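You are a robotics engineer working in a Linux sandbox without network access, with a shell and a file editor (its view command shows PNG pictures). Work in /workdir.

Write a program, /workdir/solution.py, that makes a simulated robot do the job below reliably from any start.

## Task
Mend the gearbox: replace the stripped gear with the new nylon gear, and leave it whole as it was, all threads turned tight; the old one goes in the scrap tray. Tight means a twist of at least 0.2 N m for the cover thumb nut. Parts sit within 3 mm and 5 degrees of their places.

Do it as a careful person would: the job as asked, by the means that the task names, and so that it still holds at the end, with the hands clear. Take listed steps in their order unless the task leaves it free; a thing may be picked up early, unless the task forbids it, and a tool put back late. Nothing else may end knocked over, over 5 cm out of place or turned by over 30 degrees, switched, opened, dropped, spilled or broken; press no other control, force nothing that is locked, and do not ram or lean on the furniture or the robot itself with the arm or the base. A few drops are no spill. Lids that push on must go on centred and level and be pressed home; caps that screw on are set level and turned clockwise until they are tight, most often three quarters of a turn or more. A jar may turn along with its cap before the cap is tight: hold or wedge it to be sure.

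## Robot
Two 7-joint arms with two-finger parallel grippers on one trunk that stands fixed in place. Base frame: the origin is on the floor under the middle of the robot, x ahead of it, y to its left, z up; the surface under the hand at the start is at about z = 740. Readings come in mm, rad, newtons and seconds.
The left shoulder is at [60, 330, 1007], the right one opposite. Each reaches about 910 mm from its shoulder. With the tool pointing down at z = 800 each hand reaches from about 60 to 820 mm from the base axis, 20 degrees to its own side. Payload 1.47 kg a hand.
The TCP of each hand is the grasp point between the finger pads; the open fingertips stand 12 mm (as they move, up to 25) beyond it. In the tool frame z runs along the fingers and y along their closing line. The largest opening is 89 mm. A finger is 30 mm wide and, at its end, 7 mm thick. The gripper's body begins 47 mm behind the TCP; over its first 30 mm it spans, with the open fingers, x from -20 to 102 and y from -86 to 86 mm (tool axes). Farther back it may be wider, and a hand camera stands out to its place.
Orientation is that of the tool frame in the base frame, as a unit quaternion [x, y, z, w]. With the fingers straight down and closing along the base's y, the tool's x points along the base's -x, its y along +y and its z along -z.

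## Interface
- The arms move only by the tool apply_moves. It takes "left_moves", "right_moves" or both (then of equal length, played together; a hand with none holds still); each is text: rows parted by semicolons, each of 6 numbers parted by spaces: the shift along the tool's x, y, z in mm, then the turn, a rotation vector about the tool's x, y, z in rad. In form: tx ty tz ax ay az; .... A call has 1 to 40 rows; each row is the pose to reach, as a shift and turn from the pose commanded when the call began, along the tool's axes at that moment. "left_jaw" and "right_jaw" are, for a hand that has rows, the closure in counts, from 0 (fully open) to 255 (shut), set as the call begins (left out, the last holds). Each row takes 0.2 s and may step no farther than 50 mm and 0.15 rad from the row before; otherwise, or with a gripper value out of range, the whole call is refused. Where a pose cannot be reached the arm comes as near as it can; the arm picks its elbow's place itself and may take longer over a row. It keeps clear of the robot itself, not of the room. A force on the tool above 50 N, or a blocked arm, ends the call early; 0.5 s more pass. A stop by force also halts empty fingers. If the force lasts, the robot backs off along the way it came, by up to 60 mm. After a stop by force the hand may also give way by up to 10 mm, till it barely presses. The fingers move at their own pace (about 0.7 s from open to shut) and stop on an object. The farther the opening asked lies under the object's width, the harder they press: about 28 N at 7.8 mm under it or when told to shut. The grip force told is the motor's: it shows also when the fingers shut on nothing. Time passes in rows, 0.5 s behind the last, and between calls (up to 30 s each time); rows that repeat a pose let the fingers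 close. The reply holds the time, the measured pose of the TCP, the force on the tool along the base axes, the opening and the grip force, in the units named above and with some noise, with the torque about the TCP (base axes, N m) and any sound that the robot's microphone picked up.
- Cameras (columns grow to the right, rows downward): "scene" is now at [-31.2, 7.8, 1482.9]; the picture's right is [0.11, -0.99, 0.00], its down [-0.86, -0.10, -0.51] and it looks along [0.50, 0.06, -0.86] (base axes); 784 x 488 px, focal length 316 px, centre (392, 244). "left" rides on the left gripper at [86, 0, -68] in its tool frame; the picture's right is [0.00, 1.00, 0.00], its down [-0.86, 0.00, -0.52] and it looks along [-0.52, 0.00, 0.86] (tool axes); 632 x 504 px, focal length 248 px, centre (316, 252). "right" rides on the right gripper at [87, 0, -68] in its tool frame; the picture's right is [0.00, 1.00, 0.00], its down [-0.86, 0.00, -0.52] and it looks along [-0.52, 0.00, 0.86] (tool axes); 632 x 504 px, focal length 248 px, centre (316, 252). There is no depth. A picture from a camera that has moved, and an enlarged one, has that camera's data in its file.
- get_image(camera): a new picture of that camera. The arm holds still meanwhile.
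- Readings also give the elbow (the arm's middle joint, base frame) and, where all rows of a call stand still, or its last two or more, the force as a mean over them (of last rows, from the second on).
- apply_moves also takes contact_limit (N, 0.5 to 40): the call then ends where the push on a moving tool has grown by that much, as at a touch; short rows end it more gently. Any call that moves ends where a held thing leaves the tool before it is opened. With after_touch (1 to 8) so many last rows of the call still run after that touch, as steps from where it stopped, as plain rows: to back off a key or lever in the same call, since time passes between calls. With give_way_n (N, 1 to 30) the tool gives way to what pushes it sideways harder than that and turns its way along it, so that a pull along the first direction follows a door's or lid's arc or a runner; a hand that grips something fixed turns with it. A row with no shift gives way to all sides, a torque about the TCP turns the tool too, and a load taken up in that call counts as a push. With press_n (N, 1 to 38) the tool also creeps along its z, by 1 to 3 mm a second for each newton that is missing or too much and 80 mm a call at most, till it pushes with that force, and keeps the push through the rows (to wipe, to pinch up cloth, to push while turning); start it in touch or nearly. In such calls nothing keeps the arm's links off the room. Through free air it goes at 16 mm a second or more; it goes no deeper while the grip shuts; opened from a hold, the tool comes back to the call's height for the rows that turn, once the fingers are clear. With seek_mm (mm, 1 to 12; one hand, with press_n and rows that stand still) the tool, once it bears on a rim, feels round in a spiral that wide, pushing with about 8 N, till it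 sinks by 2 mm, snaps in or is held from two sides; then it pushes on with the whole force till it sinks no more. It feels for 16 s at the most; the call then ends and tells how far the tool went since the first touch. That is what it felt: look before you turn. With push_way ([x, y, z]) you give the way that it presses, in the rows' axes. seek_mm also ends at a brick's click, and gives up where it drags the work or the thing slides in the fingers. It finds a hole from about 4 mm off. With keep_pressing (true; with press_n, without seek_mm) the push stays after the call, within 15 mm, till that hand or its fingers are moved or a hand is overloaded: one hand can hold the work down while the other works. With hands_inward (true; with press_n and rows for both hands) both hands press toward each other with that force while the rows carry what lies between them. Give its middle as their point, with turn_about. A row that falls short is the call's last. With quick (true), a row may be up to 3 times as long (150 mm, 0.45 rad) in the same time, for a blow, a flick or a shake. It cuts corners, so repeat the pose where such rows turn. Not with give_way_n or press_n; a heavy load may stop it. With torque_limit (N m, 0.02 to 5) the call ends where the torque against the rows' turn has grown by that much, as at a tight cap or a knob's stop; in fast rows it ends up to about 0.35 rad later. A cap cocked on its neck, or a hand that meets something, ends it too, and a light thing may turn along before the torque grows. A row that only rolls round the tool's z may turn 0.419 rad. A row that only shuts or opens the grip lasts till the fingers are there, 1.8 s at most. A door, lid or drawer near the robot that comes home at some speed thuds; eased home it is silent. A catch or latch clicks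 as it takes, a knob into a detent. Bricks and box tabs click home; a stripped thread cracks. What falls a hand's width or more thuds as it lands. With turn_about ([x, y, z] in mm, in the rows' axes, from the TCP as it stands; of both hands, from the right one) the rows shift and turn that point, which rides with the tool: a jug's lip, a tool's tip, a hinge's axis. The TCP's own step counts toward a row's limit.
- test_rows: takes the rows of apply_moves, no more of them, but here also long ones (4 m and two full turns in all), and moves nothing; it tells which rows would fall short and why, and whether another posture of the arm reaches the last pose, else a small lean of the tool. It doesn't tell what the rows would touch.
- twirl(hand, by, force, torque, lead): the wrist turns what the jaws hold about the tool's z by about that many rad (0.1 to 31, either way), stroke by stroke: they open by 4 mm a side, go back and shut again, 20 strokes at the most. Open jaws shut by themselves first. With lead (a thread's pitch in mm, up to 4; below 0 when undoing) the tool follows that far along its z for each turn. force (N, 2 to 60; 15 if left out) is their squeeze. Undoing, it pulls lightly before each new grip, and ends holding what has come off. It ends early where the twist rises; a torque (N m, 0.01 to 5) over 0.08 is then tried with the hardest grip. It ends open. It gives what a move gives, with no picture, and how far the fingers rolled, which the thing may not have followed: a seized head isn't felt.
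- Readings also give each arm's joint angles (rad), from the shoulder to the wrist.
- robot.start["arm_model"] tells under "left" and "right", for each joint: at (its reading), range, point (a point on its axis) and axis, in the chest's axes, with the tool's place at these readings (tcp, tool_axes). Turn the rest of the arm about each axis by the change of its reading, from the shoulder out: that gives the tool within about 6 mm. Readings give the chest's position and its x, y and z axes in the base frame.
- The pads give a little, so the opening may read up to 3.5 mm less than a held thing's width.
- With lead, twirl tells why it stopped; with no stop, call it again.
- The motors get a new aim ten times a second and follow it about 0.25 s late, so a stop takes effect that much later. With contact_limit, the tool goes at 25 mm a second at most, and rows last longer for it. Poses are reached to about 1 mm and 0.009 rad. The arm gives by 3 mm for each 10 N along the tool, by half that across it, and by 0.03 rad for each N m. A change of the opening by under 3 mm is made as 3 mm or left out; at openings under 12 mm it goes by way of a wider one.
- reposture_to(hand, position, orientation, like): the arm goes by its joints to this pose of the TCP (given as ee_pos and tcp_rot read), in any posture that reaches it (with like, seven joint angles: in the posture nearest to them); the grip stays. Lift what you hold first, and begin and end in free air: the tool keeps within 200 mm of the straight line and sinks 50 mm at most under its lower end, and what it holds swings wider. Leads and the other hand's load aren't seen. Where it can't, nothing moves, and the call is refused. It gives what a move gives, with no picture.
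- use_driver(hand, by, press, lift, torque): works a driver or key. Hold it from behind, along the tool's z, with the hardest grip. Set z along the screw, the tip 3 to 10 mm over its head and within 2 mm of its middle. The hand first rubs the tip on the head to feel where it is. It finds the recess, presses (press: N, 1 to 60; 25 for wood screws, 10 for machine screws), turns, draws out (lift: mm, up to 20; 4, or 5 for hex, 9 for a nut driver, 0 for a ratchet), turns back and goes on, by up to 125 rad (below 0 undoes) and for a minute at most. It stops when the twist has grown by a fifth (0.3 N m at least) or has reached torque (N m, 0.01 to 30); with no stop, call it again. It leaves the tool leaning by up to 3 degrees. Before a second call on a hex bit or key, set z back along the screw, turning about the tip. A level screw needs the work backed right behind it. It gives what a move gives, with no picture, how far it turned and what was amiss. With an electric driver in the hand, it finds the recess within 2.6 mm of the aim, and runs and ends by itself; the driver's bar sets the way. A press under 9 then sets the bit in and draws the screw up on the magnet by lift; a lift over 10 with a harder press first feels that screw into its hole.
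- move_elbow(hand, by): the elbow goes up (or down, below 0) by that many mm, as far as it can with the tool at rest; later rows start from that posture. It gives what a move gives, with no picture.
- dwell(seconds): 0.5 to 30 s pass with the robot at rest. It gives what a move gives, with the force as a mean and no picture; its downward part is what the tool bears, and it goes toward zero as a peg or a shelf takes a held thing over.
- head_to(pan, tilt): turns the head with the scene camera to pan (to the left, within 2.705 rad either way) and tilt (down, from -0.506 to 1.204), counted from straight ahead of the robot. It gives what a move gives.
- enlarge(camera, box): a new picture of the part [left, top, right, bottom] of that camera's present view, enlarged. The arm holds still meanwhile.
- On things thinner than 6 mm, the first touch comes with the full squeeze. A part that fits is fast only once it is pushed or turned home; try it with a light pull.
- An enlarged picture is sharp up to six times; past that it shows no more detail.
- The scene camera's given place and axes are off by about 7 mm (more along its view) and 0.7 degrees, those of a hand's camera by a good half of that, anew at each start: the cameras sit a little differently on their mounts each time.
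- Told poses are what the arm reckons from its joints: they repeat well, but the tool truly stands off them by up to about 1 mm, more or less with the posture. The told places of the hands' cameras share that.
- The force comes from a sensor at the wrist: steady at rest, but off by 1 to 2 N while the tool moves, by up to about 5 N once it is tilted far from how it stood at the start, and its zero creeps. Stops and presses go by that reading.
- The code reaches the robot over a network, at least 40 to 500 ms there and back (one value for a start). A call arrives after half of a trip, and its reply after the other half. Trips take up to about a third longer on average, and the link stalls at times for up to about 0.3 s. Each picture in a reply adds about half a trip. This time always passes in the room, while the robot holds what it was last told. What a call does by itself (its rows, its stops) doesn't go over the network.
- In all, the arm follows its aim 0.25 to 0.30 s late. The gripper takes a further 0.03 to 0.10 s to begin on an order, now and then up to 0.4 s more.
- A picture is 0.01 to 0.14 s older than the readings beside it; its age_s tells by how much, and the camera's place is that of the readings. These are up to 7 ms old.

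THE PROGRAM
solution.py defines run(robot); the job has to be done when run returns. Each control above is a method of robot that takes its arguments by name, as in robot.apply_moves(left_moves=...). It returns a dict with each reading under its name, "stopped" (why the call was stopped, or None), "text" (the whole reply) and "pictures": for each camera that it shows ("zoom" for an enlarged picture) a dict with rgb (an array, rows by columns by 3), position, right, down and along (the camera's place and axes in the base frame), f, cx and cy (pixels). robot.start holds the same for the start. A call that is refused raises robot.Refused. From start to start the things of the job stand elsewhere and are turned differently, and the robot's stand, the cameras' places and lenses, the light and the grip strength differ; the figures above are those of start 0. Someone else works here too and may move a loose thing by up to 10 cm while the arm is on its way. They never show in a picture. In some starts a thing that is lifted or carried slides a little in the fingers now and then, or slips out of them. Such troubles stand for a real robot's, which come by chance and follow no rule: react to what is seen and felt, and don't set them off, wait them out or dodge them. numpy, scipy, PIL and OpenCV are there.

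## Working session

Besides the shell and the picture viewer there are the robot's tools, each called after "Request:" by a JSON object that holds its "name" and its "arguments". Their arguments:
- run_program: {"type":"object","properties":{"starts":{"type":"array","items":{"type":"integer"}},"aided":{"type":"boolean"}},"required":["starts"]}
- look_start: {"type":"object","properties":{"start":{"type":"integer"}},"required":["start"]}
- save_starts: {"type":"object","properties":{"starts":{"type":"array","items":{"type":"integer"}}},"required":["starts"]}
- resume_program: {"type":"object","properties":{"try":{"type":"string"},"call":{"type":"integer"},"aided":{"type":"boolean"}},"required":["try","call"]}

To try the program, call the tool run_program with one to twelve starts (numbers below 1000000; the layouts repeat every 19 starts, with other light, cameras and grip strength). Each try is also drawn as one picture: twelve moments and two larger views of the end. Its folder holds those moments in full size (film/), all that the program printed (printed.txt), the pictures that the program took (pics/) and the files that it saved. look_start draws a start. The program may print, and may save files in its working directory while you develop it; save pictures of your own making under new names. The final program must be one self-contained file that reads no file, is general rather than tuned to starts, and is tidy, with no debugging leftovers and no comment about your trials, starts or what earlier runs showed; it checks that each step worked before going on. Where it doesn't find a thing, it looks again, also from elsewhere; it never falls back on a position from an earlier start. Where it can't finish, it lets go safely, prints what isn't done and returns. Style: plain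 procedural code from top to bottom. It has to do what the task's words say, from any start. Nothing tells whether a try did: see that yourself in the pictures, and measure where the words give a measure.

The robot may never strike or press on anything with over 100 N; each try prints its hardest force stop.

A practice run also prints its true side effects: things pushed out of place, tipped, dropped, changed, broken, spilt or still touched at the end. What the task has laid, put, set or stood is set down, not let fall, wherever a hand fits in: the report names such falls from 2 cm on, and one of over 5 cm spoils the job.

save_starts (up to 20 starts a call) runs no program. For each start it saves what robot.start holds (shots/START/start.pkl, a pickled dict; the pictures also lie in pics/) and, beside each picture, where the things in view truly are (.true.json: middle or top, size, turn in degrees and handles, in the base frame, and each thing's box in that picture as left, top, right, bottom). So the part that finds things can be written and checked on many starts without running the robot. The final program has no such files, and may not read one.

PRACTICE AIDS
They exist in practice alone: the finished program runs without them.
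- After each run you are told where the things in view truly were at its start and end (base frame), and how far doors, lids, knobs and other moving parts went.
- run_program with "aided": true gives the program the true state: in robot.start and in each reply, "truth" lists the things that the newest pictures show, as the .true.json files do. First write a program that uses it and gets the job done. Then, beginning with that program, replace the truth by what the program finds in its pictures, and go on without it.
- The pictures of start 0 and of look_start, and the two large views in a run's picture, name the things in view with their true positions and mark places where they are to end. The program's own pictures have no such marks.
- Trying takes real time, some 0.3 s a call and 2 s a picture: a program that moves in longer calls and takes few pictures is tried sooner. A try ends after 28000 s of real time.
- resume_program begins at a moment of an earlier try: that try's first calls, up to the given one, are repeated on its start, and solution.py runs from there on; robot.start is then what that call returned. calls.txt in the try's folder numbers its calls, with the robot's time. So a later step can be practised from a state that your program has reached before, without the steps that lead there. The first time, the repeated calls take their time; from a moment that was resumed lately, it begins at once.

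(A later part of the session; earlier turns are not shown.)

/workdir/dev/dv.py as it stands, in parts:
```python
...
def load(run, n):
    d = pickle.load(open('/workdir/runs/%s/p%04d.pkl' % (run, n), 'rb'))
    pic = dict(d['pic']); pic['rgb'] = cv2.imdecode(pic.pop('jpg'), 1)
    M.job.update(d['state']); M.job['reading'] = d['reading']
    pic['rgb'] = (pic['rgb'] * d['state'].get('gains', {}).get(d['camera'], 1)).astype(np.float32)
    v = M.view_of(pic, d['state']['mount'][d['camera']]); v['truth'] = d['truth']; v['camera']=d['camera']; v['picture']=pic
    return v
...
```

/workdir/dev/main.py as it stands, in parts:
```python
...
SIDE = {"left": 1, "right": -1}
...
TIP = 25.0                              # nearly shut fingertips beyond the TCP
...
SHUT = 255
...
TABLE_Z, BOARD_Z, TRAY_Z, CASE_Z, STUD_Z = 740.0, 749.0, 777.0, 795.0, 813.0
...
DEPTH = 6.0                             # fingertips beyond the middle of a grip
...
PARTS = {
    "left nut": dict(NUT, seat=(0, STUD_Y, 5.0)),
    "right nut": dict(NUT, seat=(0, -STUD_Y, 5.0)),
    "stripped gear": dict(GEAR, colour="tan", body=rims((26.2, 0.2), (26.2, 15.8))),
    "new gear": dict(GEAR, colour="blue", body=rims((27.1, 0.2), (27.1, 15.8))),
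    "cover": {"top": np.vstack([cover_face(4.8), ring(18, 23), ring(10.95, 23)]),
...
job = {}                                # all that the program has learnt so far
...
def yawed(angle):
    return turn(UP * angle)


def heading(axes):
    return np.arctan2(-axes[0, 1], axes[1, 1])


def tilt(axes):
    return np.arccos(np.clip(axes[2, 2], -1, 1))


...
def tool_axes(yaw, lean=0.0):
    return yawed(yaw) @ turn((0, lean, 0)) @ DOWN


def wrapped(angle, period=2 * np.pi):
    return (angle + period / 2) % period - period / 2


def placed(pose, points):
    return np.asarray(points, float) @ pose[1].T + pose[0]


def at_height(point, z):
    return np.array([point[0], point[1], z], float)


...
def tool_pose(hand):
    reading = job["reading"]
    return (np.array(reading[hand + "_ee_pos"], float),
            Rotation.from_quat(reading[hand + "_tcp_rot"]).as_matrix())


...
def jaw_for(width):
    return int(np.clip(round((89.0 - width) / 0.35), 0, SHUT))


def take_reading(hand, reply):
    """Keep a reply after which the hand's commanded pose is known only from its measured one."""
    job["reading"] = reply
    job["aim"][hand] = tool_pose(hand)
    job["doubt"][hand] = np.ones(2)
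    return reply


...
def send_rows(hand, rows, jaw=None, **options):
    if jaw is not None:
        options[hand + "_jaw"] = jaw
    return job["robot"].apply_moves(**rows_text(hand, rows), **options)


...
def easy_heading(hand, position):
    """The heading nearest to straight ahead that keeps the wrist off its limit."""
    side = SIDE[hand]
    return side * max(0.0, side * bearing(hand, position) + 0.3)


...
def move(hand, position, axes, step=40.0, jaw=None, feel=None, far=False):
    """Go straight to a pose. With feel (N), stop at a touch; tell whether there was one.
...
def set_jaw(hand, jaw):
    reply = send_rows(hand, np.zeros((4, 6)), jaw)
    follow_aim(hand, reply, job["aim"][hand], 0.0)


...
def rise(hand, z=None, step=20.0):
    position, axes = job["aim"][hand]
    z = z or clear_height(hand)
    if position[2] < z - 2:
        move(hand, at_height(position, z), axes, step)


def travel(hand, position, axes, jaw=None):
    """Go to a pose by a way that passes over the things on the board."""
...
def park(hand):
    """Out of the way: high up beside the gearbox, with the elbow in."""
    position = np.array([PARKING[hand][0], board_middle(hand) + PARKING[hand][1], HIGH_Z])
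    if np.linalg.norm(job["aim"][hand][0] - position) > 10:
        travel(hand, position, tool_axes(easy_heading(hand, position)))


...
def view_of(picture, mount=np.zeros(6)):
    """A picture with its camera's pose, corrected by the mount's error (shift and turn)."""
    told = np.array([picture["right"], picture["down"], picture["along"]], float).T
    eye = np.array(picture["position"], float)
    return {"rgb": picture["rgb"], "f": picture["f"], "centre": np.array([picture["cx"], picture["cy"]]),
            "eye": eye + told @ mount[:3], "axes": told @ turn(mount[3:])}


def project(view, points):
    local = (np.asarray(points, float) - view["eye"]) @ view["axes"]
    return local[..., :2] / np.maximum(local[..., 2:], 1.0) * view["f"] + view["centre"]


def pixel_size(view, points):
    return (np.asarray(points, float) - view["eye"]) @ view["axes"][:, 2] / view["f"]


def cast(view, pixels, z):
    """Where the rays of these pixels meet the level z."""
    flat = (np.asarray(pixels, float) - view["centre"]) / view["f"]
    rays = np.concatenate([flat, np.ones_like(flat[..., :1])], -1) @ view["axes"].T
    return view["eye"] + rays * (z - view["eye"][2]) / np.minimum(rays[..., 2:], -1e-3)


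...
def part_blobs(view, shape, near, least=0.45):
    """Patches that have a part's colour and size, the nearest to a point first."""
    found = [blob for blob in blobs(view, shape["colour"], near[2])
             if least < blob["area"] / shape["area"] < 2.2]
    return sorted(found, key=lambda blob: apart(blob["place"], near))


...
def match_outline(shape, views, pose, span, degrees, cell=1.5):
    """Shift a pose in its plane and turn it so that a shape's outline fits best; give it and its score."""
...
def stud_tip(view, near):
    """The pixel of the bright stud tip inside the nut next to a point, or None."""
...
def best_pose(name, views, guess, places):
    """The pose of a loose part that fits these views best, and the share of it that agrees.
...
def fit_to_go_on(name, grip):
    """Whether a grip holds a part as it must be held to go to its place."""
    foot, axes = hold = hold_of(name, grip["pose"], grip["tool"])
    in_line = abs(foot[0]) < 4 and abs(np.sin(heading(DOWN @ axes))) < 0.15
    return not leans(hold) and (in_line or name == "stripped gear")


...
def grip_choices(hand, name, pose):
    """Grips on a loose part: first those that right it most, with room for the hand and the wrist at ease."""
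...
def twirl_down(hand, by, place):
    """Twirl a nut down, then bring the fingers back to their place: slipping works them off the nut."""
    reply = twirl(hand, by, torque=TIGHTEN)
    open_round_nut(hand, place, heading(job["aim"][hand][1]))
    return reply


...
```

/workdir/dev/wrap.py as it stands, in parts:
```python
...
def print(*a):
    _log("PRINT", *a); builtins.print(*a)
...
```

View /workdir/pics/retries400.png

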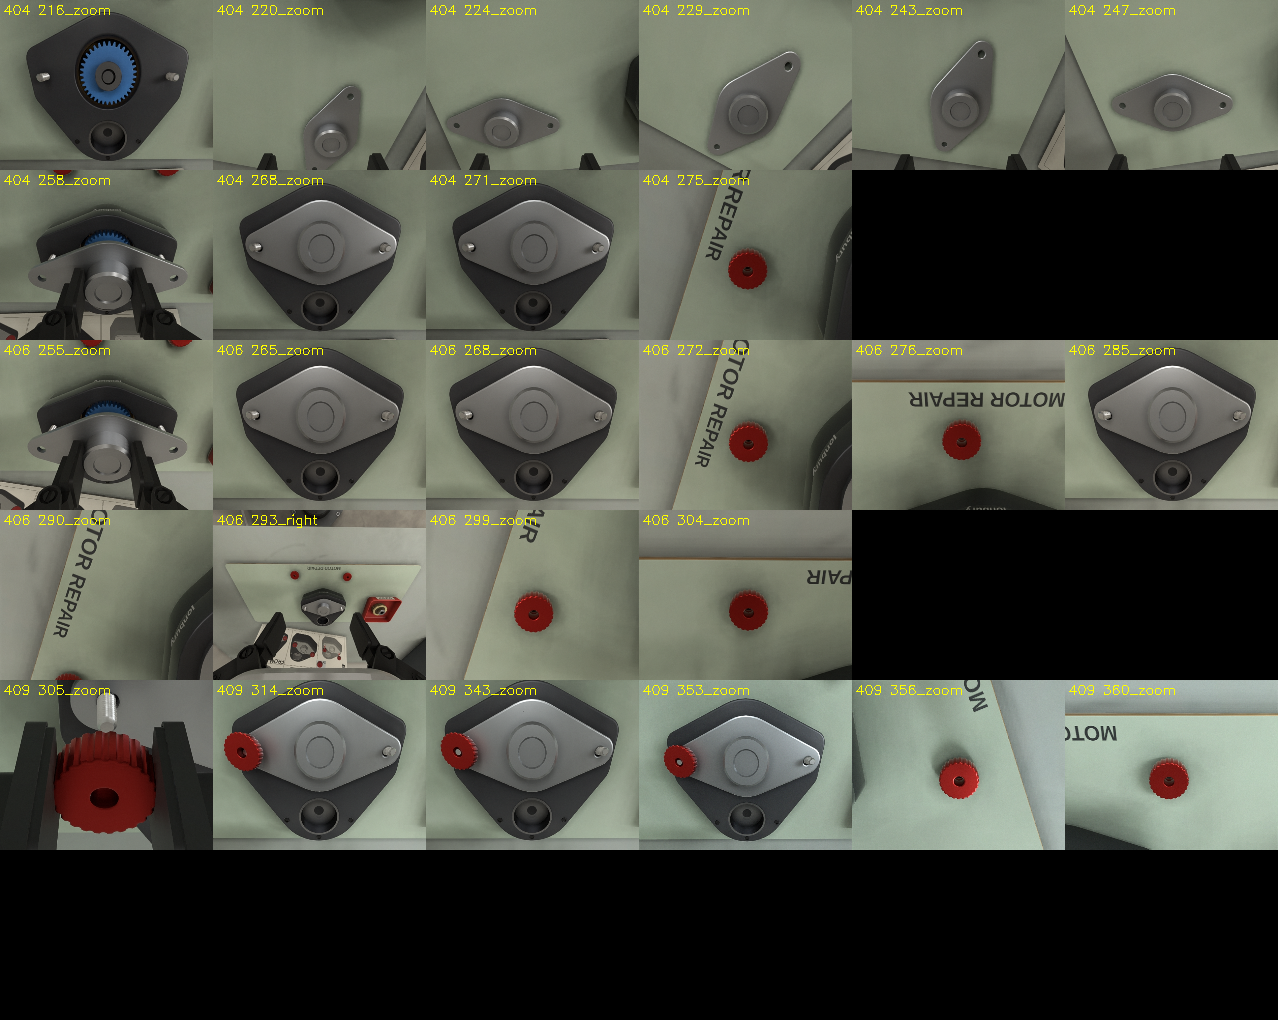

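```bash
cd /workdir; python3 - <<'E'
import json,cv2,numpy as np,glob,sys
sys.path.insert(0,'dev')
import main as m
m.job['board']=(np.array([565,-60,749.]),np.eye(3)); m.job['case']=(np.array([565,-60,795.]),np.eye(3))
def view(s,n):
    j=glob.glob(f'runs/041_start{s}/pics/{n:03d}_*.json')[0]; c=json.load(open(j)); c['rgb']=cv2.imread(j[:-5]+'.png')[...,::-1].astype(np.float32); return m.view_of(c)
for n in (220,224,229,243,247):
    v=view(404,n); mid=m.cast(v,np.array(v['rgb'].shape[1::-1])/2,760.)
    p,sc=m.match_outline(m.PARTS['cover'],[v],(m.at_height(mid,749),np.eye(3)),90,range(0,180,3))
    print(n,'eye',v['eye'].round(),'box mid',mid.round(),'cover',p[0].round(),np.degrees(m.heading(p[1])).round(),round(float(sc),2))
for j in sorted(glob.glob('runs/041_start409/pics/*.json')):
    n=int(j.split('/')[-1][:3])
    if 353<n<400:
        v=view(409,n); print(n,j.split('_')[-1],[b['place'].round().tolist() for b in m.part_blobs(v,m.NUT,np.array([440,100,761.]))])
E
sed -n 195,225p runs/041_start404/calls.txt
```

```text
220 eye [ 563. -169.  933.] box mid [ 573. -214.  760.] cover [ 601. -276.  749.] 171.0 0.55
224 eye [ 509. -229.  933.] box mid [ 555. -236.  760.] cover [ 599. -277.  749.] 174.0 0.64
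229 eye [ 577. -243.  919.] box mid [ 585. -257.  760.] cover [ 602. -277.  749.] 174.0 0.69
243 eye [ 583. -198.  934.] box mid [ 589. -244.  760.] cover [ 595. -268.  749.] 171.0 0.67
247 eye [ 524. -255.  933.] box mid [ 570. -266.  760.] cover [ 592. -267.  749.] 171.0 0.71
356 zoom.json [[433.0, 175.0, 761.0]]
360 zoom.json [[432.0, 170.0, 761.0]]
369 zoom.json [[524.0, 7.0, 761.0]]
373 zoom.json []
376 left.json [[456.0, 236.0, 761.0], [557.0, -5.0, 761.0]]
381 zoom.json [[457.0, 245.0, 761.0], [522.0, 269.0, 761.0]]
385 zoom.json [[456.0, 240.0, 761.0]]
394 zoom.json []
195 632.3 s apply_moves
196 633.4 s dwell
197 633.6 s enlarge
198 636.2 s apply_moves
199 637.1 s apply_moves
200 639.1 s apply_moves
201 640.2 s dwell
202 640.3 s enlarge
203 641.5 s apply_moves
204 645.7 s apply_moves
205 647.4 s apply_moves
206 650.2 s apply_moves
207 651.7 s apply_moves
208 652.7 s apply_moves
209 653.9 s apply_moves
210 658.0 s apply_moves
211 659.7 s apply_moves
212 661.1 s apply_moves
213 662.6 s apply_moves
214 663.7 s dwell
215 663.8 s enlarge
216 665.5 s apply_moves
217 667.0 s apply_moves
218 668.1 s dwell
219 668.2 s enlarge
220 669.4 s apply_moves
221 670.3 s apply_moves
222 674.5 s apply_moves
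223 676.4 s apply_moves
224 679.2 s apply_moves
225 680.7 s apply_moves
```

```bash
cd /workdir; cat > dev/off404.py <<'E'
import json,cv2,numpy as np,glob,sys
sys.path.insert(0,'dev')
import main as m
from scipy.optimize import least_squares
s=404
m.job['board']=(np.array([565,-60,749.]),np.eye(3)); m.job['case']=(np.array([565,-60,795.]),np.eye(3))
def pic(n):
    j=glob.glob(f'runs/041_start{s}/pics/{n:03d}_*.json')[0]; c=json.load(open(j)); c['rgb']=cv2.imread(j[:-5]+'.png')[...,::-1].astype(np.float32); return c
names=[j.split('/')[-1][:-5] for j in sorted(glob.glob(f'runs/041_start{s}/pics/*.json'))]
def mount(ns):
    studs=np.array([(0,-58,18),(0,58,18)]); centre=m.job['case'][0]; sights=[]
    for n in ns:
        p=pic(n)
        for st in studs:
            px=m.stud_tip(m.view_of(p),m.placed(m.job['case'],st))
            if px is not None: sights.append((p,st,px))
    def misses(v):
        case=(centre+np.r_[v[6:8],0],m.yawed(v[8]))
        return np.concatenate([(m.project(m.view_of(p,v[:6]),m.placed(case,st))-px)*m.pixel_size(m.view_of(p,v[:6]),case[0]) for p,st,px in sights])
    v=np.zeros(9)
    for sc in (5,.3): v=least_squares(lambda v:np.r_[misses(v),v[:3]/40,v[3:6]/.05],v,loss='cauchy',f_scale=sc,x_scale=[1,1,1,.01,.01,.01,1,1,.01]).x
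    return v[:6],len(sights),np.abs(misses(v)).max()
if __name__=='__main__':
    print(names)
    for n in names:
        c=json.load(open(f'runs/041_start{s}/pics/{n}.json')); 
        if 120<int(n[:3])<232: print(n,np.round(c['position']),np.round(c['along'],2))
E
python3 dev/off404.py
```

```text
['000_left', '000_right', '000_scene', '014_zoom', '019_zoom', '025_zoom', '029_zoom', '034_zoom', '039_zoom', '040_right', '050_zoom', '056_zoom', '059_zoom', '063_zoom', '067_zoom', '068_left', '070_scene', '078_zoom', '082_zoom', '102_zoom', '105_zoom', '123_zoom', '126_zoom', '146_zoom', '153_left', '160_left', '167_zoom', '171_zoom', '175_zoom', '186_zoom', '197_zoom', '200_zoom', '204_zoom', '208_zoom', '216_zoom', '220_zoom', '224_zoom', '229_zoom', '243_zoom', '247_zoom', '258_zoom', '268_zoom', '271_zoom', '275_zoom', '279_zoom', '289_zoom', '298_zoom', '322_zoom', '325_zoom', '329_zoom', '333_zoom', '343_zoom', '351_zoom', '373_zoom']
123_zoom [554. -58. 947.] [ 0.52  0.   -0.86]
126_zoom [ 549. -234.  919.] [ 0.51 -0.06 -0.86]
146_zoom [554. -59. 949.] [ 0.52  0.   -0.85]
153_left [523. 155. 948.] [ 0.52  0.   -0.86]
160_left [541. 161. 948.] [ 0.52  0.01 -0.86]
167_zoom [554. -58. 949.] [ 0.52 -0.   -0.86]
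171_zoom [ 460. -147.  934.] [ 0.17 -0.49 -0.86]
175_zoom [ 425. -207.  933.] [ 0.52 -0.02 -0.85]
186_zoom [477. -59. 938.] [ 0.52  0.   -0.86]
197_zoom [553. -59. 948.] [ 0.52  0.   -0.86]
200_zoom [553. -59. 948.] [ 0.52  0.   -0.86]
204_zoom [ 562. -170.  934.] [ 0.12 -0.5  -0.86]
208_zoom [ 510. -229.  934.] [ 0.51 -0.07 -0.86]
216_zoom [553. -60. 948.] [ 0.52  0.   -0.85]
220_zoom [ 563. -169.  933.] [ 0.13 -0.5  -0.86]
224_zoom [ 509. -229.  933.] [ 0.51 -0.06 -0.86]
229_zoom [ 577. -243.  919.] [ 0.29 -0.42 -0.86]
```

```bash
cd /workdir; cat > dev/off404b.py <<'E'
import sys; sys.path.insert(0,'dev')
from off404 import *
mt,n,e=mount([19,25,29,34,39]); print(mt.round(3),n,e)
m.job['tray']=(np.array([605,160,749.]),np.eye(3)); m.job['lies']={'left nut':(np.array([475,0,749.]),np.eye(3)),'right nut':(np.array([475,-120,749.]),np.eye(3)),'stripped gear':(np.array([605,160,753.]),np.eye(3))}
guess=(np.array([580,-237,749.]),m.yawed(-0.1))
for ns in ((204,208),(220,224),(243,247)):
    vs=[m.view_of(pic(n),mt) for n in ns]
    p,sh=m.best_pose('cover',vs,guess,[])
    print(ns,p[0].round(1),'heading',np.degrees(m.heading(p[1])).round(1),'tilt',round(m.tilt(p[1]),3),'share',round(sh,2))
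    for g in m.grip_choices('right','cover',p)[:2]:
        print('   grip',g['tool'][0].round(),np.degrees(m.heading(g['tool'][1])).round(),g['width'],m.fit_to_go_on('cover',g))
    guess=p
E
python3 dev/off404b.py
```

```text
[-2.662e+00  3.286e+00 -5.187e+00  5.000e-03  1.400e-02  2.000e-03] 10 0.26171307353163303
(204, 208) [ 580.6 -238.7  748.9] heading -7.3 tilt 0.0 share 0.85
   grip [ 581. -239.  782.] -7.0 40.0 True
   grip [ 581. -239.  782.] 173.0 40.0 True
(220, 224) [ 602.8 -278.3  748.6] heading -7.3 tilt 0.006 share 0.69
   grip [ 603. -278.  782.] -7.0 40.0 True
   grip [ 603. -278.  785.] -7.0 40.0 True
(243, 247) [ 595.8 -269.2  748.7] heading -10.3 tilt 0.005 share 0.8
   grip [ 596. -269.  782.] -10.0 40.0 True
   grip [ 596. -269.  785.] -10.0 40.0 True
```

```bash
cd /workdir; tail -2 runs/041_start409/calls.txt; cat > dev/twistcheck.py <<'E'


def run(robot):
    job.clear()
    job.update(robot=robot, aim={}, doubt={}, lens={}, lies={}, twist={}, tried=[], held=None, hand="left")
    job["board"] = (np.array([515.0, 90.0, BOARD_Z]), np.eye(3))
    reply = robot.dwell(seconds=0.5)
    for hand in SIDE:
        take_reading(hand, reply)
    hand = "left"
    for x, y in ((513, 147), (513, 31)):
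        place = np.array([x, y, 800 - 1.5 + 8.5 - DEPTH + TIP])
        yaw = easy_heading(hand, place) + 1.0
        travel(hand, at_height(place, 860), tool_axes(yaw), jaw_for(40))
        move(hand, place, tool_axes(yaw), 4.0, feel=5)
        set_jaw(hand, SHUT)
        before = robot.dwell(seconds=1)
        rows = np.outer(np.arange(1, 41), (0, 0, 0, 0, 0, 0.005))
        reply = take_reading(hand, send_rows(hand, rows, torque_limit=0.2))
        after = robot.dwell(seconds=1)
        print((x, y), "width", before[hand + "_width"], "grip", before[hand + "_grasp_force"], "stop:", reply["stopped"],
              "torque z", before[hand + "_ft_torque"][2], "->", after[hand + "_ft_torque"][2],
              "roll deg", round(np.degrees(wrapped(heading(tool_pose(hand)[1]) - yaw)), 1))
        set_jaw(hand, jaw_for(40))
        rise(hand)
    park(hand)
E
cat dev/main.py dev/twistcheck.py > solution.py
```

```text
387 1351.7 s apply_moves
388 1353.5 s apply_moves
```

Request:
{"name": "resume_program", "arguments": {"try": "runs/041_start409", "call": 388}}

```text
start 409: the program ran to its end; ended at 1402 s after 20 calls; force stops 0; side effects: none; picture: runs/042_start409/film.png
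truly, at the start (base frame, mm): new nylon gear middle [411.0, -84.0, 763.0], turned -162.0 degrees; gear cover middle [515.0, 90.0, 806.0], turned -90.0 degrees; cover thumb nut middle [515.0, 148.0, 807.0], turned -90.0 degrees; cover thumb nut middle [515.0, 32.0, 807.0], turned -90.0 degrees; mend scrap top [555.0, 310.0, 753.0], turned -90.0 degrees; motor gear case middle [541.0, 90.0, 781.0], turned -90.0 degrees; scrap tray middle [555.0, 310.0, 763.0], turned -90.0 degrees; repair kit board middle [515.0, 90.0, 744.0], turned -90.0 degrees
truly, at the end (base frame, mm): new nylon gear middle [513.0, 90.0, 791.0], turned -162.0 degrees; gear cover middle [514.0, 89.0, 806.0], turned -90.0 degrees; cover thumb nut middle [513.0, 147.0, 807.0], turned 1.0 degrees; cover thumb nut middle [513.0, 31.0, 807.0], turned -118.0 degrees; stripped gear middle [554.0, 309.0, 767.0], turned -75.0 degrees; mend scrap top [555.0, 310.0, 753.0], turned -90.0 degrees; scrap tray middle [555.0, 310.0, 763.0], turned -90.0 degrees; motor gear case middle [539.0, 89.0, 781.0], turned -90.0 degrees
(513, 147) width 25.6 grip 27.7 stop: None torque z -0.03 -> 0.03 roll deg -11.1
(513, 31) width 25.6 grip 28.1 stop: stopped in row 4 (left hand): the torque grew by the amount asked; the commanded pose is now the measured one torque z 0.0 -> 0.03 roll deg -0.4
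```

```bash
cd /workdir; cat > dev/twistcheck.py <<'E'


def run(robot):
    job.clear()
    job.update(robot=robot, aim={}, doubt={}, lens={}, lies={}, twist={}, tried=[], held=None, hand="left")
    job["board"] = (np.array([515.0, 90.0, BOARD_Z]), np.eye(3))
    reply = robot.dwell(seconds=0.5)
    for hand in SIDE:
        take_reading(hand, reply)
    hand = "left"
    place = np.array([513, 147, 800 - 1.5 + 8.5 - DEPTH + TIP])
    travel(hand, at_height(place, 860), tool_axes(easy_heading(hand, place) + 1.0), jaw_for(40))
    for extra, limit in ((1.0, 0.2), (1.1, 0.2), (1.2, 0.2), (1.3, 0.23)):
        yaw = easy_heading(hand, place) + extra
        move(hand, place, tool_axes(yaw), 4.0, feel=5)
        set_jaw(hand, SHUT)
        before = robot.dwell(seconds=1)
        rows = np.outer(np.arange(1, 16), (0, 0, 0, 0, 0, 0.03))
        reply = take_reading(hand, send_rows(hand, rows, torque_limit=limit))
        print(limit, "width", before[hand + "_width"], "grip", before[hand + "_grasp_force"], "stop:", reply["stopped"],
              "torque z", before[hand + "_ft_torque"][2], "->", reply[hand + "_ft_torque"][2],
              "roll deg", round(np.degrees(wrapped(heading(tool_pose(hand)[1]) - yaw)), 1))
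        set_jaw(hand, jaw_for(40))
    rise(hand)
    park(hand)
E
cat dev/main.py dev/twistcheck.py > solution.py
```

```text
(no output)
```

Request:
{"name": "resume_program", "arguments": {"try": "runs/041_start409", "call": 388}}

```text
start 409: the program ran to its end; ended at 1408 s after 26 calls; force stops 0; side effects: none; picture: runs/043_start409/film.png
truly, at the start (base frame, mm): new nylon gear middle [411.0, -84.0, 763.0], turned -162.0 degrees; gear cover middle [515.0, 90.0, 806.0], turned -90.0 degrees; cover thumb nut middle [515.0, 148.0, 807.0], turned -90.0 degrees; cover thumb nut middle [515.0, 32.0, 807.0], turned -90.0 degrees; mend scrap top [555.0, 310.0, 753.0], turned -90.0 degrees; motor gear case middle [541.0, 90.0, 781.0], turned -90.0 degrees; scrap tray middle [555.0, 310.0, 763.0], turned -90.0 degrees; repair kit board middle [515.0, 90.0, 744.0], turned -90.0 degrees
truly, at the end (base frame, mm): gear cover middle [514.0, 89.0, 806.0], turned -90.0 degrees; cover thumb nut middle [513.0, 147.0, 807.0], turned 0.0 degrees; cover thumb nut middle [513.0, 31.0, 807.0], turned -118.0 degrees; stripped gear middle [554.0, 309.0, 767.0], turned -75.0 degrees; mend scrap top [555.0, 310.0, 753.0], turned -90.0 degrees; scrap tray middle [555.0, 310.0, 763.0], turned -90.0 degrees; motor gear case middle [539.0, 89.0, 781.0], turned -90.0 degrees
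0.2 width 25.6 grip 27.9 stop: stopped in row 10 (left hand): the torque grew by the amount asked; the commanded pose is now the measured one torque z -0.04 -> -0.07 roll deg -14.5
0.2 width 25.2 grip 28.0 stop: stopped in row 13 (left hand): the torque grew by the amount asked; the commanded pose is now the measured one torque z -0.04 -> -0.06 roll deg -20.5
0.2 width 25.6 grip 28.4 stop: None torque z 0.01 -> 0.16 roll deg -25.2
0.23 width 25.2 grip 27.8 stop: stopped in row 3 (left hand): the torque grew by the amount asked; the commanded pose is now the measured one torque z 0.04 -> -0.14 roll deg -2.5
```

```bash
cd /workdir; sed -n 358,388p runs/041_start409/calls.txt; printf 'def run(robot):\n    robot.dwell(seconds=0.5)\n' > solution.py
```

```text
358 1097.5 s enlarge
359 1098.9 s apply_moves
360 1101.5 s apply_moves
361 1103.2 s apply_moves
362 1105.3 s apply_moves
363 1106.3 s apply_moves
364 1107.2 s apply_moves
365 1108.5 s apply_moves
366 1109.7 s dwell
367 1109.8 s enlarge
368 1111.4 s apply_moves
369 1113.1 s apply_moves
370 1114.8 s apply_moves
371 1116.5 s apply_moves
372 1177.4 s twirl
373 1178.5 s apply_moves
374 1241.5 s twirl
375 1242.4 s apply_moves
376 1290.8 s twirl
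377 1291.7 s apply_moves
378 1320.8 s twirl
379 1321.7 s apply_moves
380 1342.6 s twirl
381 1343.5 s apply_moves
382 1344.6 s apply_moves
383 1346.7 s apply_moves
384 1348.0 s apply_moves
385 1349.2 s dwell
386 1349.3 s enlarge
387 1351.7 s apply_moves
388 1353.5 s apply_moves
```

Request:
{"name": "resume_program", "arguments": {"try": "runs/041_start409", "call": 371}}

```text
start 409: the program ran to its end; ended at 1118 s after 1 calls; force stops 0; side effects: mend nut1 is still touched; picture: runs/044_start409/film.png
truly, at the start (base frame, mm): new nylon gear middle [411.0, -84.0, 763.0], turned -162.0 degrees; gear cover middle [515.0, 90.0, 806.0], turned -90.0 degrees; cover thumb nut middle [515.0, 148.0, 807.0], turned -90.0 degrees; cover thumb nut middle [515.0, 32.0, 807.0], turned -90.0 degrees; mend scrap top [555.0, 310.0, 753.0], turned -90.0 degrees; motor gear case middle [541.0, 90.0, 781.0], turned -90.0 degrees; scrap tray middle [555.0, 310.0, 763.0], turned -90.0 degrees; repair kit board middle [515.0, 90.0, 744.0], turned -90.0 degrees
truly, at the end (base frame, mm): new nylon gear middle [514.0, 89.0, 791.0], turned -163.0 degrees; gear cover middle [515.0, 89.0, 806.0], turned -90.0 degrees; cover thumb nut middle [514.0, 147.0, 813.0], turned 73.0 degrees; cover thumb nut middle [514.0, 31.0, 807.0], turned -118.0 degrees; stripped gear middle [554.0, 309.0, 767.0], turned -75.0 degrees; mend scrap top [555.0, 310.0, 753.0], turned -90.0 degrees; motor gear case middle [540.0, 89.0, 781.0], turned -90.0 degrees; repair kit board middle [515.0, 90.0, 744.0], turned -90.0 degrees; scrap tray middle [555.0, 310.0, 763.0], turned -90.0 degrees; gearbox leaflet middle [853.0, 108.0, 873.0], turned -84.0 degrees
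```

```bash
cd /workdir; cat > dev/twistlog.py <<'E'


def nut_truth(robot):
    out = []
    for cam in ("left", "scene"):
        for t in robot.get_image(camera=cam).get("truth", []):
            if "nut" in str(t.get("name", t)):
                out.append({k: v for k, v in t.items() if k in ("middle", "turn", "turn_deg", "turned")} or t)
        if out:
            break
    return out


def run(robot):
    job.clear()
    job.update(robot=robot, aim={}, doubt={}, lens={}, lies={}, twist={}, tried=[], held=None, hand="left")
    job["board"] = (np.array([515.0, 90.0, BOARD_Z]), np.eye(3))
    reply = robot.dwell(seconds=0.5)
    for hand in SIDE:
        take_reading(hand, reply)
    hand = "left"
    place = at_height(tool_pose(hand)[0], 800 - 1.5 + 8.5 - DEPTH + TIP)
    print("begin", nut_truth(robot))
    for by in (3, 3, 31, 31, 4, 4, 4, 4, 4):
        reply = twirl_down(hand, by, place)
        print(by, "|", reply["stopped"], "|", nut_truth(robot))
    rise(hand)
E
cat dev/main.py dev/twistlog.py > solution.py
```

```text
(no output)
```

Request:
{"name": "resume_program", "arguments": {"try": "runs/041_start409", "call": 371, "aided": true}}

```text
start 409: the program ran to its end; ended at 1443 s after 30 calls; force stops 0; side effects: none; picture: runs/045_start409/film.png
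truly, at the start (base frame, mm): new nylon gear middle [411.0, -84.0, 763.0], turned -162.0 degrees; gear cover middle [515.0, 90.0, 806.0], turned -90.0 degrees; cover thumb nut middle [515.0, 148.0, 807.0], turned -90.0 degrees; cover thumb nut middle [515.0, 32.0, 807.0], turned -90.0 degrees; mend scrap top [555.0, 310.0, 753.0], turned -90.0 degrees; motor gear case middle [541.0, 90.0, 781.0], turned -90.0 degrees; scrap tray middle [555.0, 310.0, 763.0], turned -90.0 degrees; repair kit board middle [515.0, 90.0, 744.0], turned -90.0 degrees
truly, at the end (base frame, mm): gear cover middle [514.0, 90.0, 806.0], turned -90.0 degrees; cover thumb nut middle [514.0, 148.0, 807.0], turned 44.0 degrees; cover thumb nut middle [513.0, 32.0, 807.0], turned -119.0 degrees; stripped gear middle [554.0, 309.0, 767.0], turned -75.0 degrees; mend scrap top [555.0, 310.0, 753.0], turned -90.0 degrees; motor gear case middle [539.0, 90.0, 781.0], turned -91.0 degrees; repair kit board middle [515.0, 90.0, 744.0], turned -90.0 degrees; scrap tray middle [555.0, 310.0, 763.0], turned -90.0 degrees; gearbox leaflet middle [853.0, 108.0, 873.0], turned -84.0 degrees
], 'size': [25.0, 25.0, 14.0], 'yaw': -118.0, 'tilt': 0, 'foot_top_z': [800.0, 814.0]}]
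3 | None | [{'name': 'cover thumb nut', 'centre': [514.0, 147.0, 812.0], 'size': [25.0, 25.0, 14.0], 'yaw': 89.0, 'tilt': 0, 'foot_top_z': [805.0, 819.0]}, {'name': 'cover thumb nut', 'centre': [514.0, 31.0, 807.0], 'size': [25.0, 25.0, 14.0], 'yaw': -118.0, 'tilt': 0, 'foot_top_z': [800.0, 814.0]}]
31 | None | [{'name': 'cover thumb nut', 'centre': [514.0, 147.0, 809.0], 'size': [25.0, 25.0, 14.0], 'yaw': -160.0, 'tilt': 0, 'foot_top_z': [802.0, 816.0]}, {'name': 'cover thumb nut', 'centre': [514.0, 31.0, 807.0], 'size': [25.0, 25.0, 14.0], 'yaw': -118.0, 'tilt': 0, 'foot_top_z': [800.0, 814.0]}]
31 | None | [{'name': 'cover thumb nut', 'centre': [514.0, 147.0, 807.0], 'size': [25.0, 25.0, 14.0], 'yaw': 55.0, 'tilt': 0, 'foot_top_z': [800.0, 814.0]}, {'name': 'cover thumb nut', 'centre': [514.0, 31.0, 807.0], 'size': [25.0, 25.0, 14.0], 'yaw': -118.0, 'tilt': 0, 'foot_top_z': [800.0, 814.0]}]
4 | None | [{'name': 'cover thumb nut', 'centre': [514.0, 147.0, 807.0], 'size': [25.0, 25.0, 14.0], 'yaw': 52.0, 'tilt': 0, 'foot_top_z': [800.0, 814.0]}, {'name': 'cover thumb nut', 'centre': [513.0, 31.0, 807.0], 'size': [25.0, 25.0, 14.0], 'yaw': -118.0, 'tilt': 0, 'foot_top_z': [800.0, 814.0]}]
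4 | None | [{'name': 'cover thumb nut', 'centre': [514.0, 147.0, 807.0], 'size': [25.0, 25.0, 14.0], 'yaw': 49.0, 'tilt': 0, 'foot_top_z': [800.0, 814.0]}, {'name': 'cover thumb nut', 'centre': [513.0, 31.0, 807.0], 'size': [25.0, 25.0, 14.0], 'yaw': -119.0, 'tilt': 0, 'foot_top_z': [800.0, 814.0]}]
4 | None | [{'name': 'cover thumb nut', 'centre': [514.0, 148.0, 807.0], 'size': [25.0, 25.0, 14.0], 'yaw': 47.0, 'tilt': 0, 'foot_top_z': [800.0, 814.0]}, {'name': 'cover thumb nut', 'centre': [513.0, 32.0, 807.0], 'size': [25.0, 25.0, 14.0], 'yaw': -119.0, 'tilt': 0, 'foot_top_z': [800.0, 814.0]}]
4 | None | [{'name': 'cover thumb nut', 'centre': [514.0, 148.0, 807.0], 'size': [25.0, 25.0, 14.0], 'yaw': 45.0, 'tilt': 0, 'foot_top_z': [800.0, 814.0]}, {'name': 'cover thumb nut', 'centre': [513.0, 32.0, 807.0], 'size': [25.0, 25.0, 14.0], 'yaw': -119.0, 'tilt': 0, 'foot_top_z': [800.0, 814.0]}]
4 | None | [{'name': 'cover thumb nut', 'centre': [514.0, 148.0, 807.0], 'size': [25.0, 25.0, 14.0], 'yaw': 44.0, 'tilt': 0, 'foot_top_z': [800.0, 814.0]}, {'name': 'cover thumb nut', 'centre': [513.0, 32.0, 807.0], 'size': [25.0, 25.0, 14.0], 'yaw': -119.0, 'tilt': 0, 'foot_top_z': [800.0, 814.0]}]
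```

```bash
cd /workdir; cp dev/main.py solution.py; cmp solution.py runs/041_start400/solution.py && echo "identical to the version tried on 400-411"; grep -n -i "open(\|truth\|pickle\|savez\|imwrite\|debug\|TODO" solution.py; python3 -m pyflakes solution.py 2>/dev/null
```

```text
identical to the version tried on 400-411
```

Request:
{"name": "run_program", "arguments": {"starts": [507,508,509,510,511,512,513,514,515,516,517,518]}}

```text
start 507: the program ran to its end; ended at 1264 s after 357 calls; force stops 0; side effects: none; picture: runs/046_start507/film.png
truly, at the start (base frame, mm): new nylon gear middle [379.0, -175.0, 763.0], turned 142.0 degrees; gear cover middle [465.0, -10.0, 806.0], turned -90.0 degrees; cover thumb nut middle [465.0, 48.0, 807.0], turned -90.0 degrees; cover thumb nut middle [465.0, -68.0, 807.0], turned -90.0 degrees; mend scrap top [505.0, 210.0, 753.0], turned -90.0 degrees; scrap tray middle [505.0, 210.0, 763.0], turned -90.0 degrees; motor gear case middle [491.0, -10.0, 781.0], turned -90.0 degrees; repair kit board middle [465.0, -10.0, 744.0], turned -90.0 degrees; gearbox leaflet middle [737.0, -91.0, 873.0], turned -91.0 degrees
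truly, at the end (base frame, mm): gear cover middle [464.0, -8.0, 806.0], turned -91.0 degrees; cover thumb nut middle [464.0, 49.0, 807.0], turned 65.0 degrees; cover thumb nut middle [463.0, -67.0, 807.0], turned -116.0 degrees; stripped gear middle [504.0, 211.0, 767.0], turned -88.0 degrees; mend scrap top [505.0, 210.0, 753.0], turned -90.0 degrees; scrap tray middle [505.0, 210.0, 763.0], turned -90.0 degrees; motor gear case middle [489.0, -9.0, 781.0], turned -91.0 degrees; repair kit board middle [465.0, -10.0, 744.0], turned -90.0 degrees; gearbox leaflet middle [737.0, -91.0, 873.0], turned -91.0 degrees
Trying again: the fingers did not close on the new gear
The gearbox is mended.

start 508: the program ran to its end; ended at 1260 s after 305 calls; force stops 0; side effects: none; picture: runs/046_start508/film.png
truly, at the start (base frame, mm): new nylon gear middle [506.0, -270.0, 763.0], turned -7.0 degrees; gear cover middle [465.0, -110.0, 806.0], turned -90.0 degrees; cover thumb nut middle [465.0, -52.0, 807.0], turned -90.0 degrees; cover thumb nut middle [465.0, -168.0, 807.0], turned -90.0 degrees; mend scrap top [505.0, 110.0, 753.0], turned -90.0 degrees; scrap tray middle [505.0, 110.0, 763.0], turned -90.0 degrees; motor gear case middle [491.0, -110.0, 781.0], turned -90.0 degrees; repair kit board middle [465.0, -110.0, 744.0], turned -90.0 degrees
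truly, at the end (base frame, mm): gear cover middle [465.0, -111.0, 806.0], turned -90.0 degrees; cover thumb nut middle [465.0, -53.0, 807.0], turned 65.0 degrees; cover thumb nut middle [465.0, -169.0, 807.0], turned 63.0 degrees; stripped gear middle [504.0, 110.0, 767.0], turned -90.0 degrees; mend scrap top [505.0, 110.0, 753.0], turned -90.0 degrees; scrap tray middle [505.0, 110.0, 763.0], turned -90.0 degrees; motor gear case middle [491.0, -111.0, 781.0], turned -90.0 degrees; repair kit board middle [465.0, -110.0, 744.0], turned -90.0 degrees
The gearbox is mended.

start 509: the program ran to its end; ended at 1249 s after 342 calls; force stops 0; side effects: none; picture: runs/046_start509/film.png
truly, at the start (base frame, mm): new nylon gear middle [505.0, -177.0, 763.0], turned 16.0 degrees; gear cover middle [515.0, -10.0, 806.0], turned -90.0 degrees; cover thumb nut middle [515.0, 48.0, 807.0], turned -90.0 degrees; cover thumb nut middle [515.0, -68.0, 807.0], turned -90.0 degrees; mend scrap top [555.0, 210.0, 753.0], turned -90.0 degrees; motor gear case middle [541.0, -10.0, 781.0], turned -90.0 degrees; repair kit board middle [515.0, -10.0, 744.0], turned -90.0 degrees; scrap tray middle [555.0, 210.0, 763.0], turned -90.0 degrees
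truly, at the end (base frame, mm): gear cover middle [515.0, -10.0, 806.0], turned -91.0 degrees; cover thumb nut middle [515.0, 49.0, 807.0], turned 63.0 degrees; cover thumb nut middle [513.0, -67.0, 807.0], turned -118.0 degrees; stripped gear middle [555.0, 210.0, 767.0], turned -86.0 degrees; mend scrap top [555.0, 210.0, 753.0], turned -90.0 degrees; scrap tray middle [555.0, 210.0, 763.0], turned -90.0 degrees; motor gear case middle [540.0, -10.0, 781.0], turned -91.0 degrees; repair kit board middle [515.0, -10.0, 744.0], turned -90.0 degrees
Trying again: the fingers did not close on the new gear
The gearbox is mended.

start 510: the program ran to its end; ended at 1226 s after 315 calls; force stops 0; side effects: none; picture: runs/046_start510/film.png
truly, at the start (base frame, mm): new nylon gear middle [420.0, -69.0, 763.0], turned 29.0 degrees; gear cover middle [515.0, -10.0, 806.0], turned -90.0 degrees; cover thumb nut middle [515.0, 48.0, 807.0], turned -90.0 degrees; cover thumb nut middle [515.0, -68.0, 807.0], turned -90.0 degrees; mend scrap top [555.0, 210.0, 753.0], turned -90.0 degrees; scrap tray middle [555.0, 210.0, 763.0], turned -90.0 degrees; motor gear case middle [541.0, -10.0, 781.0], turned -90.0 degrees; repair kit board middle [515.0, -10.0, 744.0], turned -90.0 degrees
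truly, at the end (base frame, mm): gear cover middle [515.0, -10.0, 806.0], turned -91.0 degrees; cover thumb nut middle [515.0, 49.0, 807.0], turned 68.0 degrees; cover thumb nut middle [513.0, -67.0, 807.0], turned -116.0 degrees; stripped gear middle [554.0, 211.0, 767.0], turned -86.0 degrees; mend scrap top [555.0, 210.0, 753.0], turned -90.0 degrees; scrap tray middle [555.0, 210.0, 763.0], turned -90.0 degrees; motor gear case middle [540.0, -10.0, 781.0], turned -91.0 degrees
The gearbox is mended.

start 511: the program ran to its end; ended at 1697 s after 334 calls; force stops 0; side effects: none; picture: runs/046_start511/film.png
truly, at the start (base frame, mm): new nylon gear middle [454.0, -219.0, 763.0], turned 123.0 degrees; gear cover middle [415.0, -60.0, 806.0], turned -90.0 degrees; cover thumb nut middle [415.0, -2.0, 807.0], turned -90.0 degrees; cover thumb nut middle [415.0, -118.0, 807.0], turned -90.0 degrees; mend scrap top [455.0, 160.0, 753.0], turned -90.0 degrees; scrap tray middle [455.0, 160.0, 763.0], turned -90.0 degrees; motor gear case middle [441.0, -60.0, 781.0], turned -90.0 degrees; repair kit board middle [415.0, -60.0, 744.0], turned -90.0 degrees; gearbox leaflet middle [681.0, -79.0, 873.0], turned -87.0 degrees
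truly, at the end (base frame, mm): gear cover middle [414.0, -58.0, 806.0], turned -91.0 degrees; cover thumb nut middle [415.0, 0.0, 807.0], turned 65.0 degrees; cover thumb nut middle [413.0, -116.0, 807.0], turned 62.0 degrees; stripped gear middle [454.0, 159.0, 767.0], turned -90.0 degrees; mend scrap top [455.0, 160.0, 753.0], turned -90.0 degrees; scrap tray middle [455.0, 160.0, 763.0], turned -90.0 degrees; motor gear case middle [440.0, -58.0, 781.0], turned -91.0 degrees; repair kit board middle [415.0, -60.0, 744.0], turned -90.0 degrees
The gearbox is mended.

start 512: the program ran to its end; ended at 1189 s after 288 calls; force stops 0; side effects: none; picture: runs/046_start512/film.png
truly, at the start (base frame, mm): new nylon gear middle [459.0, -319.0, 763.0], turned 104.0 degrees; gear cover middle [465.0, -110.0, 806.0], turned -90.0 degrees; cover thumb nut middle [465.0, -52.0, 807.0], turned -90.0 degrees; cover thumb nut middle [465.0, -168.0, 807.0], turned -90.0 degrees; mend scrap top [505.0, 110.0, 753.0], turned -90.0 degrees; scrap tray middle [505.0, 110.0, 763.0], turned -90.0 degrees; motor gear case middle [491.0, -110.0, 781.0], turned -90.0 degrees; repair kit board middle [465.0, -110.0, 744.0], turned -90.0 degrees; gearbox leaflet middle [810.0, -88.0, 873.0], turned -81.0 degrees
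truly, at the end (base frame, mm): gear cover middle [465.0, -110.0, 806.0], turned -90.0 degrees; cover thumb nut middle [464.0, -52.0, 807.0], turned -117.0 degrees; cover thumb nut middle [464.0, -168.0, 807.0], turned 61.0 degrees; stripped gear middle [505.0, 110.0, 767.0], turned -90.0 degrees; mend scrap top [505.0, 110.0, 753.0], turned -90.0 degrees; scrap tray middle [505.0, 110.0, 763.0], turned -90.0 degrees; motor gear case middle [490.0, -110.0, 781.0], turned -90.0 degrees; repair kit board middle [465.0, -110.0, 744.0], turned -90.0 degrees
The gearbox is mended.

start 513: the program ran to its end; ended at 1271 s after 341 calls; force stops 0; side effects: none; picture: runs/046_start513/film.png
truly, at the start (base frame, mm): new nylon gear middle [316.0, -9.0, 763.0], turned -52.0 degrees; gear cover middle [415.0, -60.0, 806.0], turned -90.0 degrees; cover thumb nut middle [415.0, -2.0, 807.0], turned -90.0 degrees; cover thumb nut middle [415.0, -118.0, 807.0], turned -90.0 degrees; mend scrap top [455.0, 160.0, 753.0], turned -90.0 degrees; motor gear case middle [441.0, -60.0, 781.0], turned -90.0 degrees; scrap tray middle [455.0, 160.0, 763.0], turned -90.0 degrees; repair kit board middle [415.0, -60.0, 744.0], turned -90.0 degrees
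truly, at the end (base frame, mm): new nylon gear middle [414.0, -58.0, 791.0], turned -52.0 degrees; gear cover middle [415.0, -58.0, 806.0], turned -91.0 degrees; cover thumb nut middle [415.0, 0.0, 807.0], turned 67.0 degrees; cover thumb nut middle [413.0, -116.0, 807.0], turned 53.0 degrees; stripped gear middle [455.0, 160.0, 767.0], turned -90.0 degrees; mend scrap top [455.0, 160.0, 753.0], turned -90.0 degrees; scrap tray middle [455.0, 160.0, 763.0], turned -90.0 degrees; motor gear case middle [440.0, -59.0, 781.0], turned -91.0 degrees; repair kit board middle [415.0, -60.0, 744.0], turned -90.0 degrees
Trying again: the stripped gear slipped out of the fingers
Trying again: the right nut slipped out of the fingers
The gearbox is mended.

start 514: the program ran to its end; ended at 1273 s after 311 calls; force stops 0; side effects: none; picture: runs/046_start514/film.png
truly, at the start (base frame, mm): new nylon gear middle [466.0, -251.0, 763.0], turned -109.0 degrees; gear cover middle [465.0, -60.0, 806.0], turned -90.0 degrees; cover thumb nut middle [465.0, -2.0, 807.0], turned -90.0 degrees; cover thumb nut middle [465.0, -118.0, 807.0], turned -90.0 degrees; mend scrap top [505.0, 160.0, 753.0], turned -90.0 degrees; scrap tray middle [505.0, 160.0, 763.0], turned -90.0 degrees; motor gear case middle [491.0, -60.0, 781.0], turned -90.0 degrees; repair kit board middle [465.0, -60.0, 744.0], turned -90.0 degrees; gearbox leaflet middle [772.0, -167.0, 873.0], turned -91.0 degrees
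truly, at the end (base frame, mm): gear cover middle [465.0, -59.0, 806.0], turned -91.0 degrees; cover thumb nut middle [465.0, -2.0, 807.0], turned 63.0 degrees; cover thumb nut middle [464.0, -118.0, 807.0], turned -120.0 degrees; stripped gear middle [504.0, 160.0, 767.0], turned -90.0 degrees; mend scrap top [505.0, 160.0, 753.0], turned -90.0 degrees; scrap tray middle [505.0, 160.0, 763.0], turned -90.0 degrees; motor gear case middle [490.0, -60.0, 781.0], turned -91.0 degrees; repair kit board middle [465.0, -60.0, 744.0], turned -90.0 degrees
The gearbox is mended.

start 515: the program ran to its end; ended at 1442 s after 387 calls; force stops 0; side effects: none; picture: runs/046_start515/film.png
truly, at the start (base frame, mm): new nylon gear middle [483.0, -126.0, 763.0], turned -68.0 degrees; gear cover middle [465.0, 90.0, 806.0], turned -90.0 degrees; cover thumb nut middle [465.0, 148.0, 807.0], turned -90.0 degrees; cover thumb nut middle [465.0, 32.0, 807.0], turned -90.0 degrees; mend scrap top [505.0, 310.0, 753.0], turned -90.0 degrees; scrap tray middle [505.0, 310.0, 763.0], turned -90.0 degrees; motor gear case middle [491.0, 90.0, 781.0], turned -90.0 degrees; repair kit board middle [465.0, 90.0, 744.0], turned -90.0 degrees
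truly, at the end (base frame, mm): gear cover middle [464.0, 89.0, 806.0], turned -90.0 degrees; cover thumb nut middle [464.0, 147.0, 807.0], turned 67.0 degrees; cover thumb nut middle [464.0, 31.0, 807.0], turned -116.0 degrees; stripped gear middle [504.0, 309.0, 767.0], turned -76.0 degrees; mend scrap top [505.0, 310.0, 753.0], turned -90.0 degrees; scrap tray middle [505.0, 310.0, 763.0], turned -90.0 degrees; motor gear case middle [490.0, 89.0, 781.0], turned -90.0 degrees; repair kit board middle [465.0, 90.0, 744.0], turned -90.0 degrees
Trying again: the cover slipped out of the fingers
The gearbox is mended.

start 516: the program ran to its end; ended at 1289 s after 358 calls; force stops 0; side effects: none; picture: runs/046_start516/film.png
truly, at the start (base frame, mm): new nylon gear middle [349.0, -223.0, 763.0], turned 136.0 degrees; gear cover middle [465.0, -10.0, 806.0], turned -90.0 degrees; cover thumb nut middle [465.0, 48.0, 807.0], turned -90.0 degrees; cover thumb nut middle [465.0, -68.0, 807.0], turned -90.0 degrees; mend scrap top [505.0, 210.0, 753.0], turned -90.0 degrees; scrap tray middle [505.0, 210.0, 763.0], turned -90.0 degrees; motor gear case middle [491.0, -10.0, 781.0], turned -90.0 degrees; repair kit board middle [465.0, -10.0, 744.0], turned -90.0 degrees; gearbox leaflet middle [758.0, 21.0, 873.0], turned -76.0 degrees
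truly, at the end (base frame, mm): gear cover middle [464.0, -9.0, 806.0], turned -91.0 degrees; cover thumb nut middle [464.0, 49.0, 807.0], turned 70.0 degrees; cover thumb nut middle [463.0, -67.0, 807.0], turned 62.0 degrees; stripped gear middle [505.0, 215.0, 771.0], turned -16.0 degrees; mend scrap top [505.0, 214.0, 753.0], turned -90.0 degrees; scrap tray middle [505.0, 214.0, 763.0], turned -90.0 degrees; motor gear case middle [490.0, -9.0, 781.0], turned -91.0 degrees; repair kit board middle [465.0, -10.0, 744.0], turned -90.0 degrees
Trying again: the right nut slipped out of the fingers
Trying again: the stripped gear slipped out of the fingers
The gearbox is mended.

start 517: the program ran to its end; ended at 1323 s after 414 calls; force stops 0; side effects: none; picture: runs/046_start517/film.png
truly, at the start (base frame, mm): new nylon gear middle [567.0, -59.0, 763.0], turned 132.0 degrees; gear cover middle [515.0, 90.0, 806.0], turned -90.0 degrees; cover thumb nut middle [515.0, 148.0, 807.0], turned -90.0 degrees; cover thumb nut middle [515.0, 32.0, 807.0], turned -90.0 degrees; mend scrap top [555.0, 310.0, 753.0], turned -90.0 degrees; motor gear case middle [541.0, 90.0, 781.0], turned -90.0 degrees; repair kit board middle [515.0, 90.0, 744.0], turned -90.0 degrees; scrap tray middle [555.0, 310.0, 763.0], turned -90.0 degrees
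truly, at the end (base frame, mm): gear cover middle [515.0, 90.0, 806.0], turned -90.0 degrees; cover thumb nut middle [514.0, 148.0, 807.0], turned 66.0 degrees; cover thumb nut middle [514.0, 32.0, 807.0], turned -112.0 degrees; stripped gear middle [554.0, 309.0, 767.0], turned -75.0 degrees; mend scrap top [555.0, 310.0, 753.0], turned -90.0 degrees; scrap tray middle [555.0, 310.0, 763.0], turned -90.0 degrees; motor gear case middle [540.0, 90.0, 781.0], turned -90.0 degrees; repair kit board middle [515.0, 90.0, 744.0], turned -90.0 degrees
Trying again: the fingers did not close on the new gear
The gearbox is mended.

start 518: the program ran to its end; ended at 1217 s after 336 calls; force stops 0; side effects: none; picture: runs/046_start518/film.png
truly, at the start (base frame, mm): new nylon gear middle [498.0, -213.0, 763.0], turned -144.0 degrees; gear cover middle [565.0, -60.0, 806.0], turned -90.0 degrees; cover thumb nut middle [565.0, -2.0, 807.0], turned -90.0 degrees; cover thumb nut middle [565.0, -118.0, 807.0], turned -90.0 degrees; mend scrap top [605.0, 160.0, 753.0], turned -90.0 degrees; scrap tray middle [605.0, 160.0, 763.0], turned -90.0 degrees; motor gear case middle [591.0, -60.0, 781.0], turned -90.0 degrees; repair kit board middle [565.0, -60.0, 744.0], turned -90.0 degrees; gearbox leaflet middle [817.0, -133.0, 873.0], turned -87.0 degrees
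truly, at the end (base frame, mm): gear cover middle [565.0, -62.0, 806.0], turned -90.0 degrees; cover thumb nut middle [564.0, -3.0, 807.0], turned -116.0 degrees; cover thumb nut middle [565.0, -119.0, 807.0], turned -115.0 degrees; stripped gear middle [600.0, 159.0, 771.0], turned 161.0 degrees; mend scrap top [605.0, 160.0, 753.0], turned -90.0 degrees; scrap tray middle [605.0, 160.0, 763.0], turned -90.0 degrees
Trying again: the left nut slipped out of the fingers
Trying again: the stripped gear slipped out of the fingers
The gearbox is mended.
```

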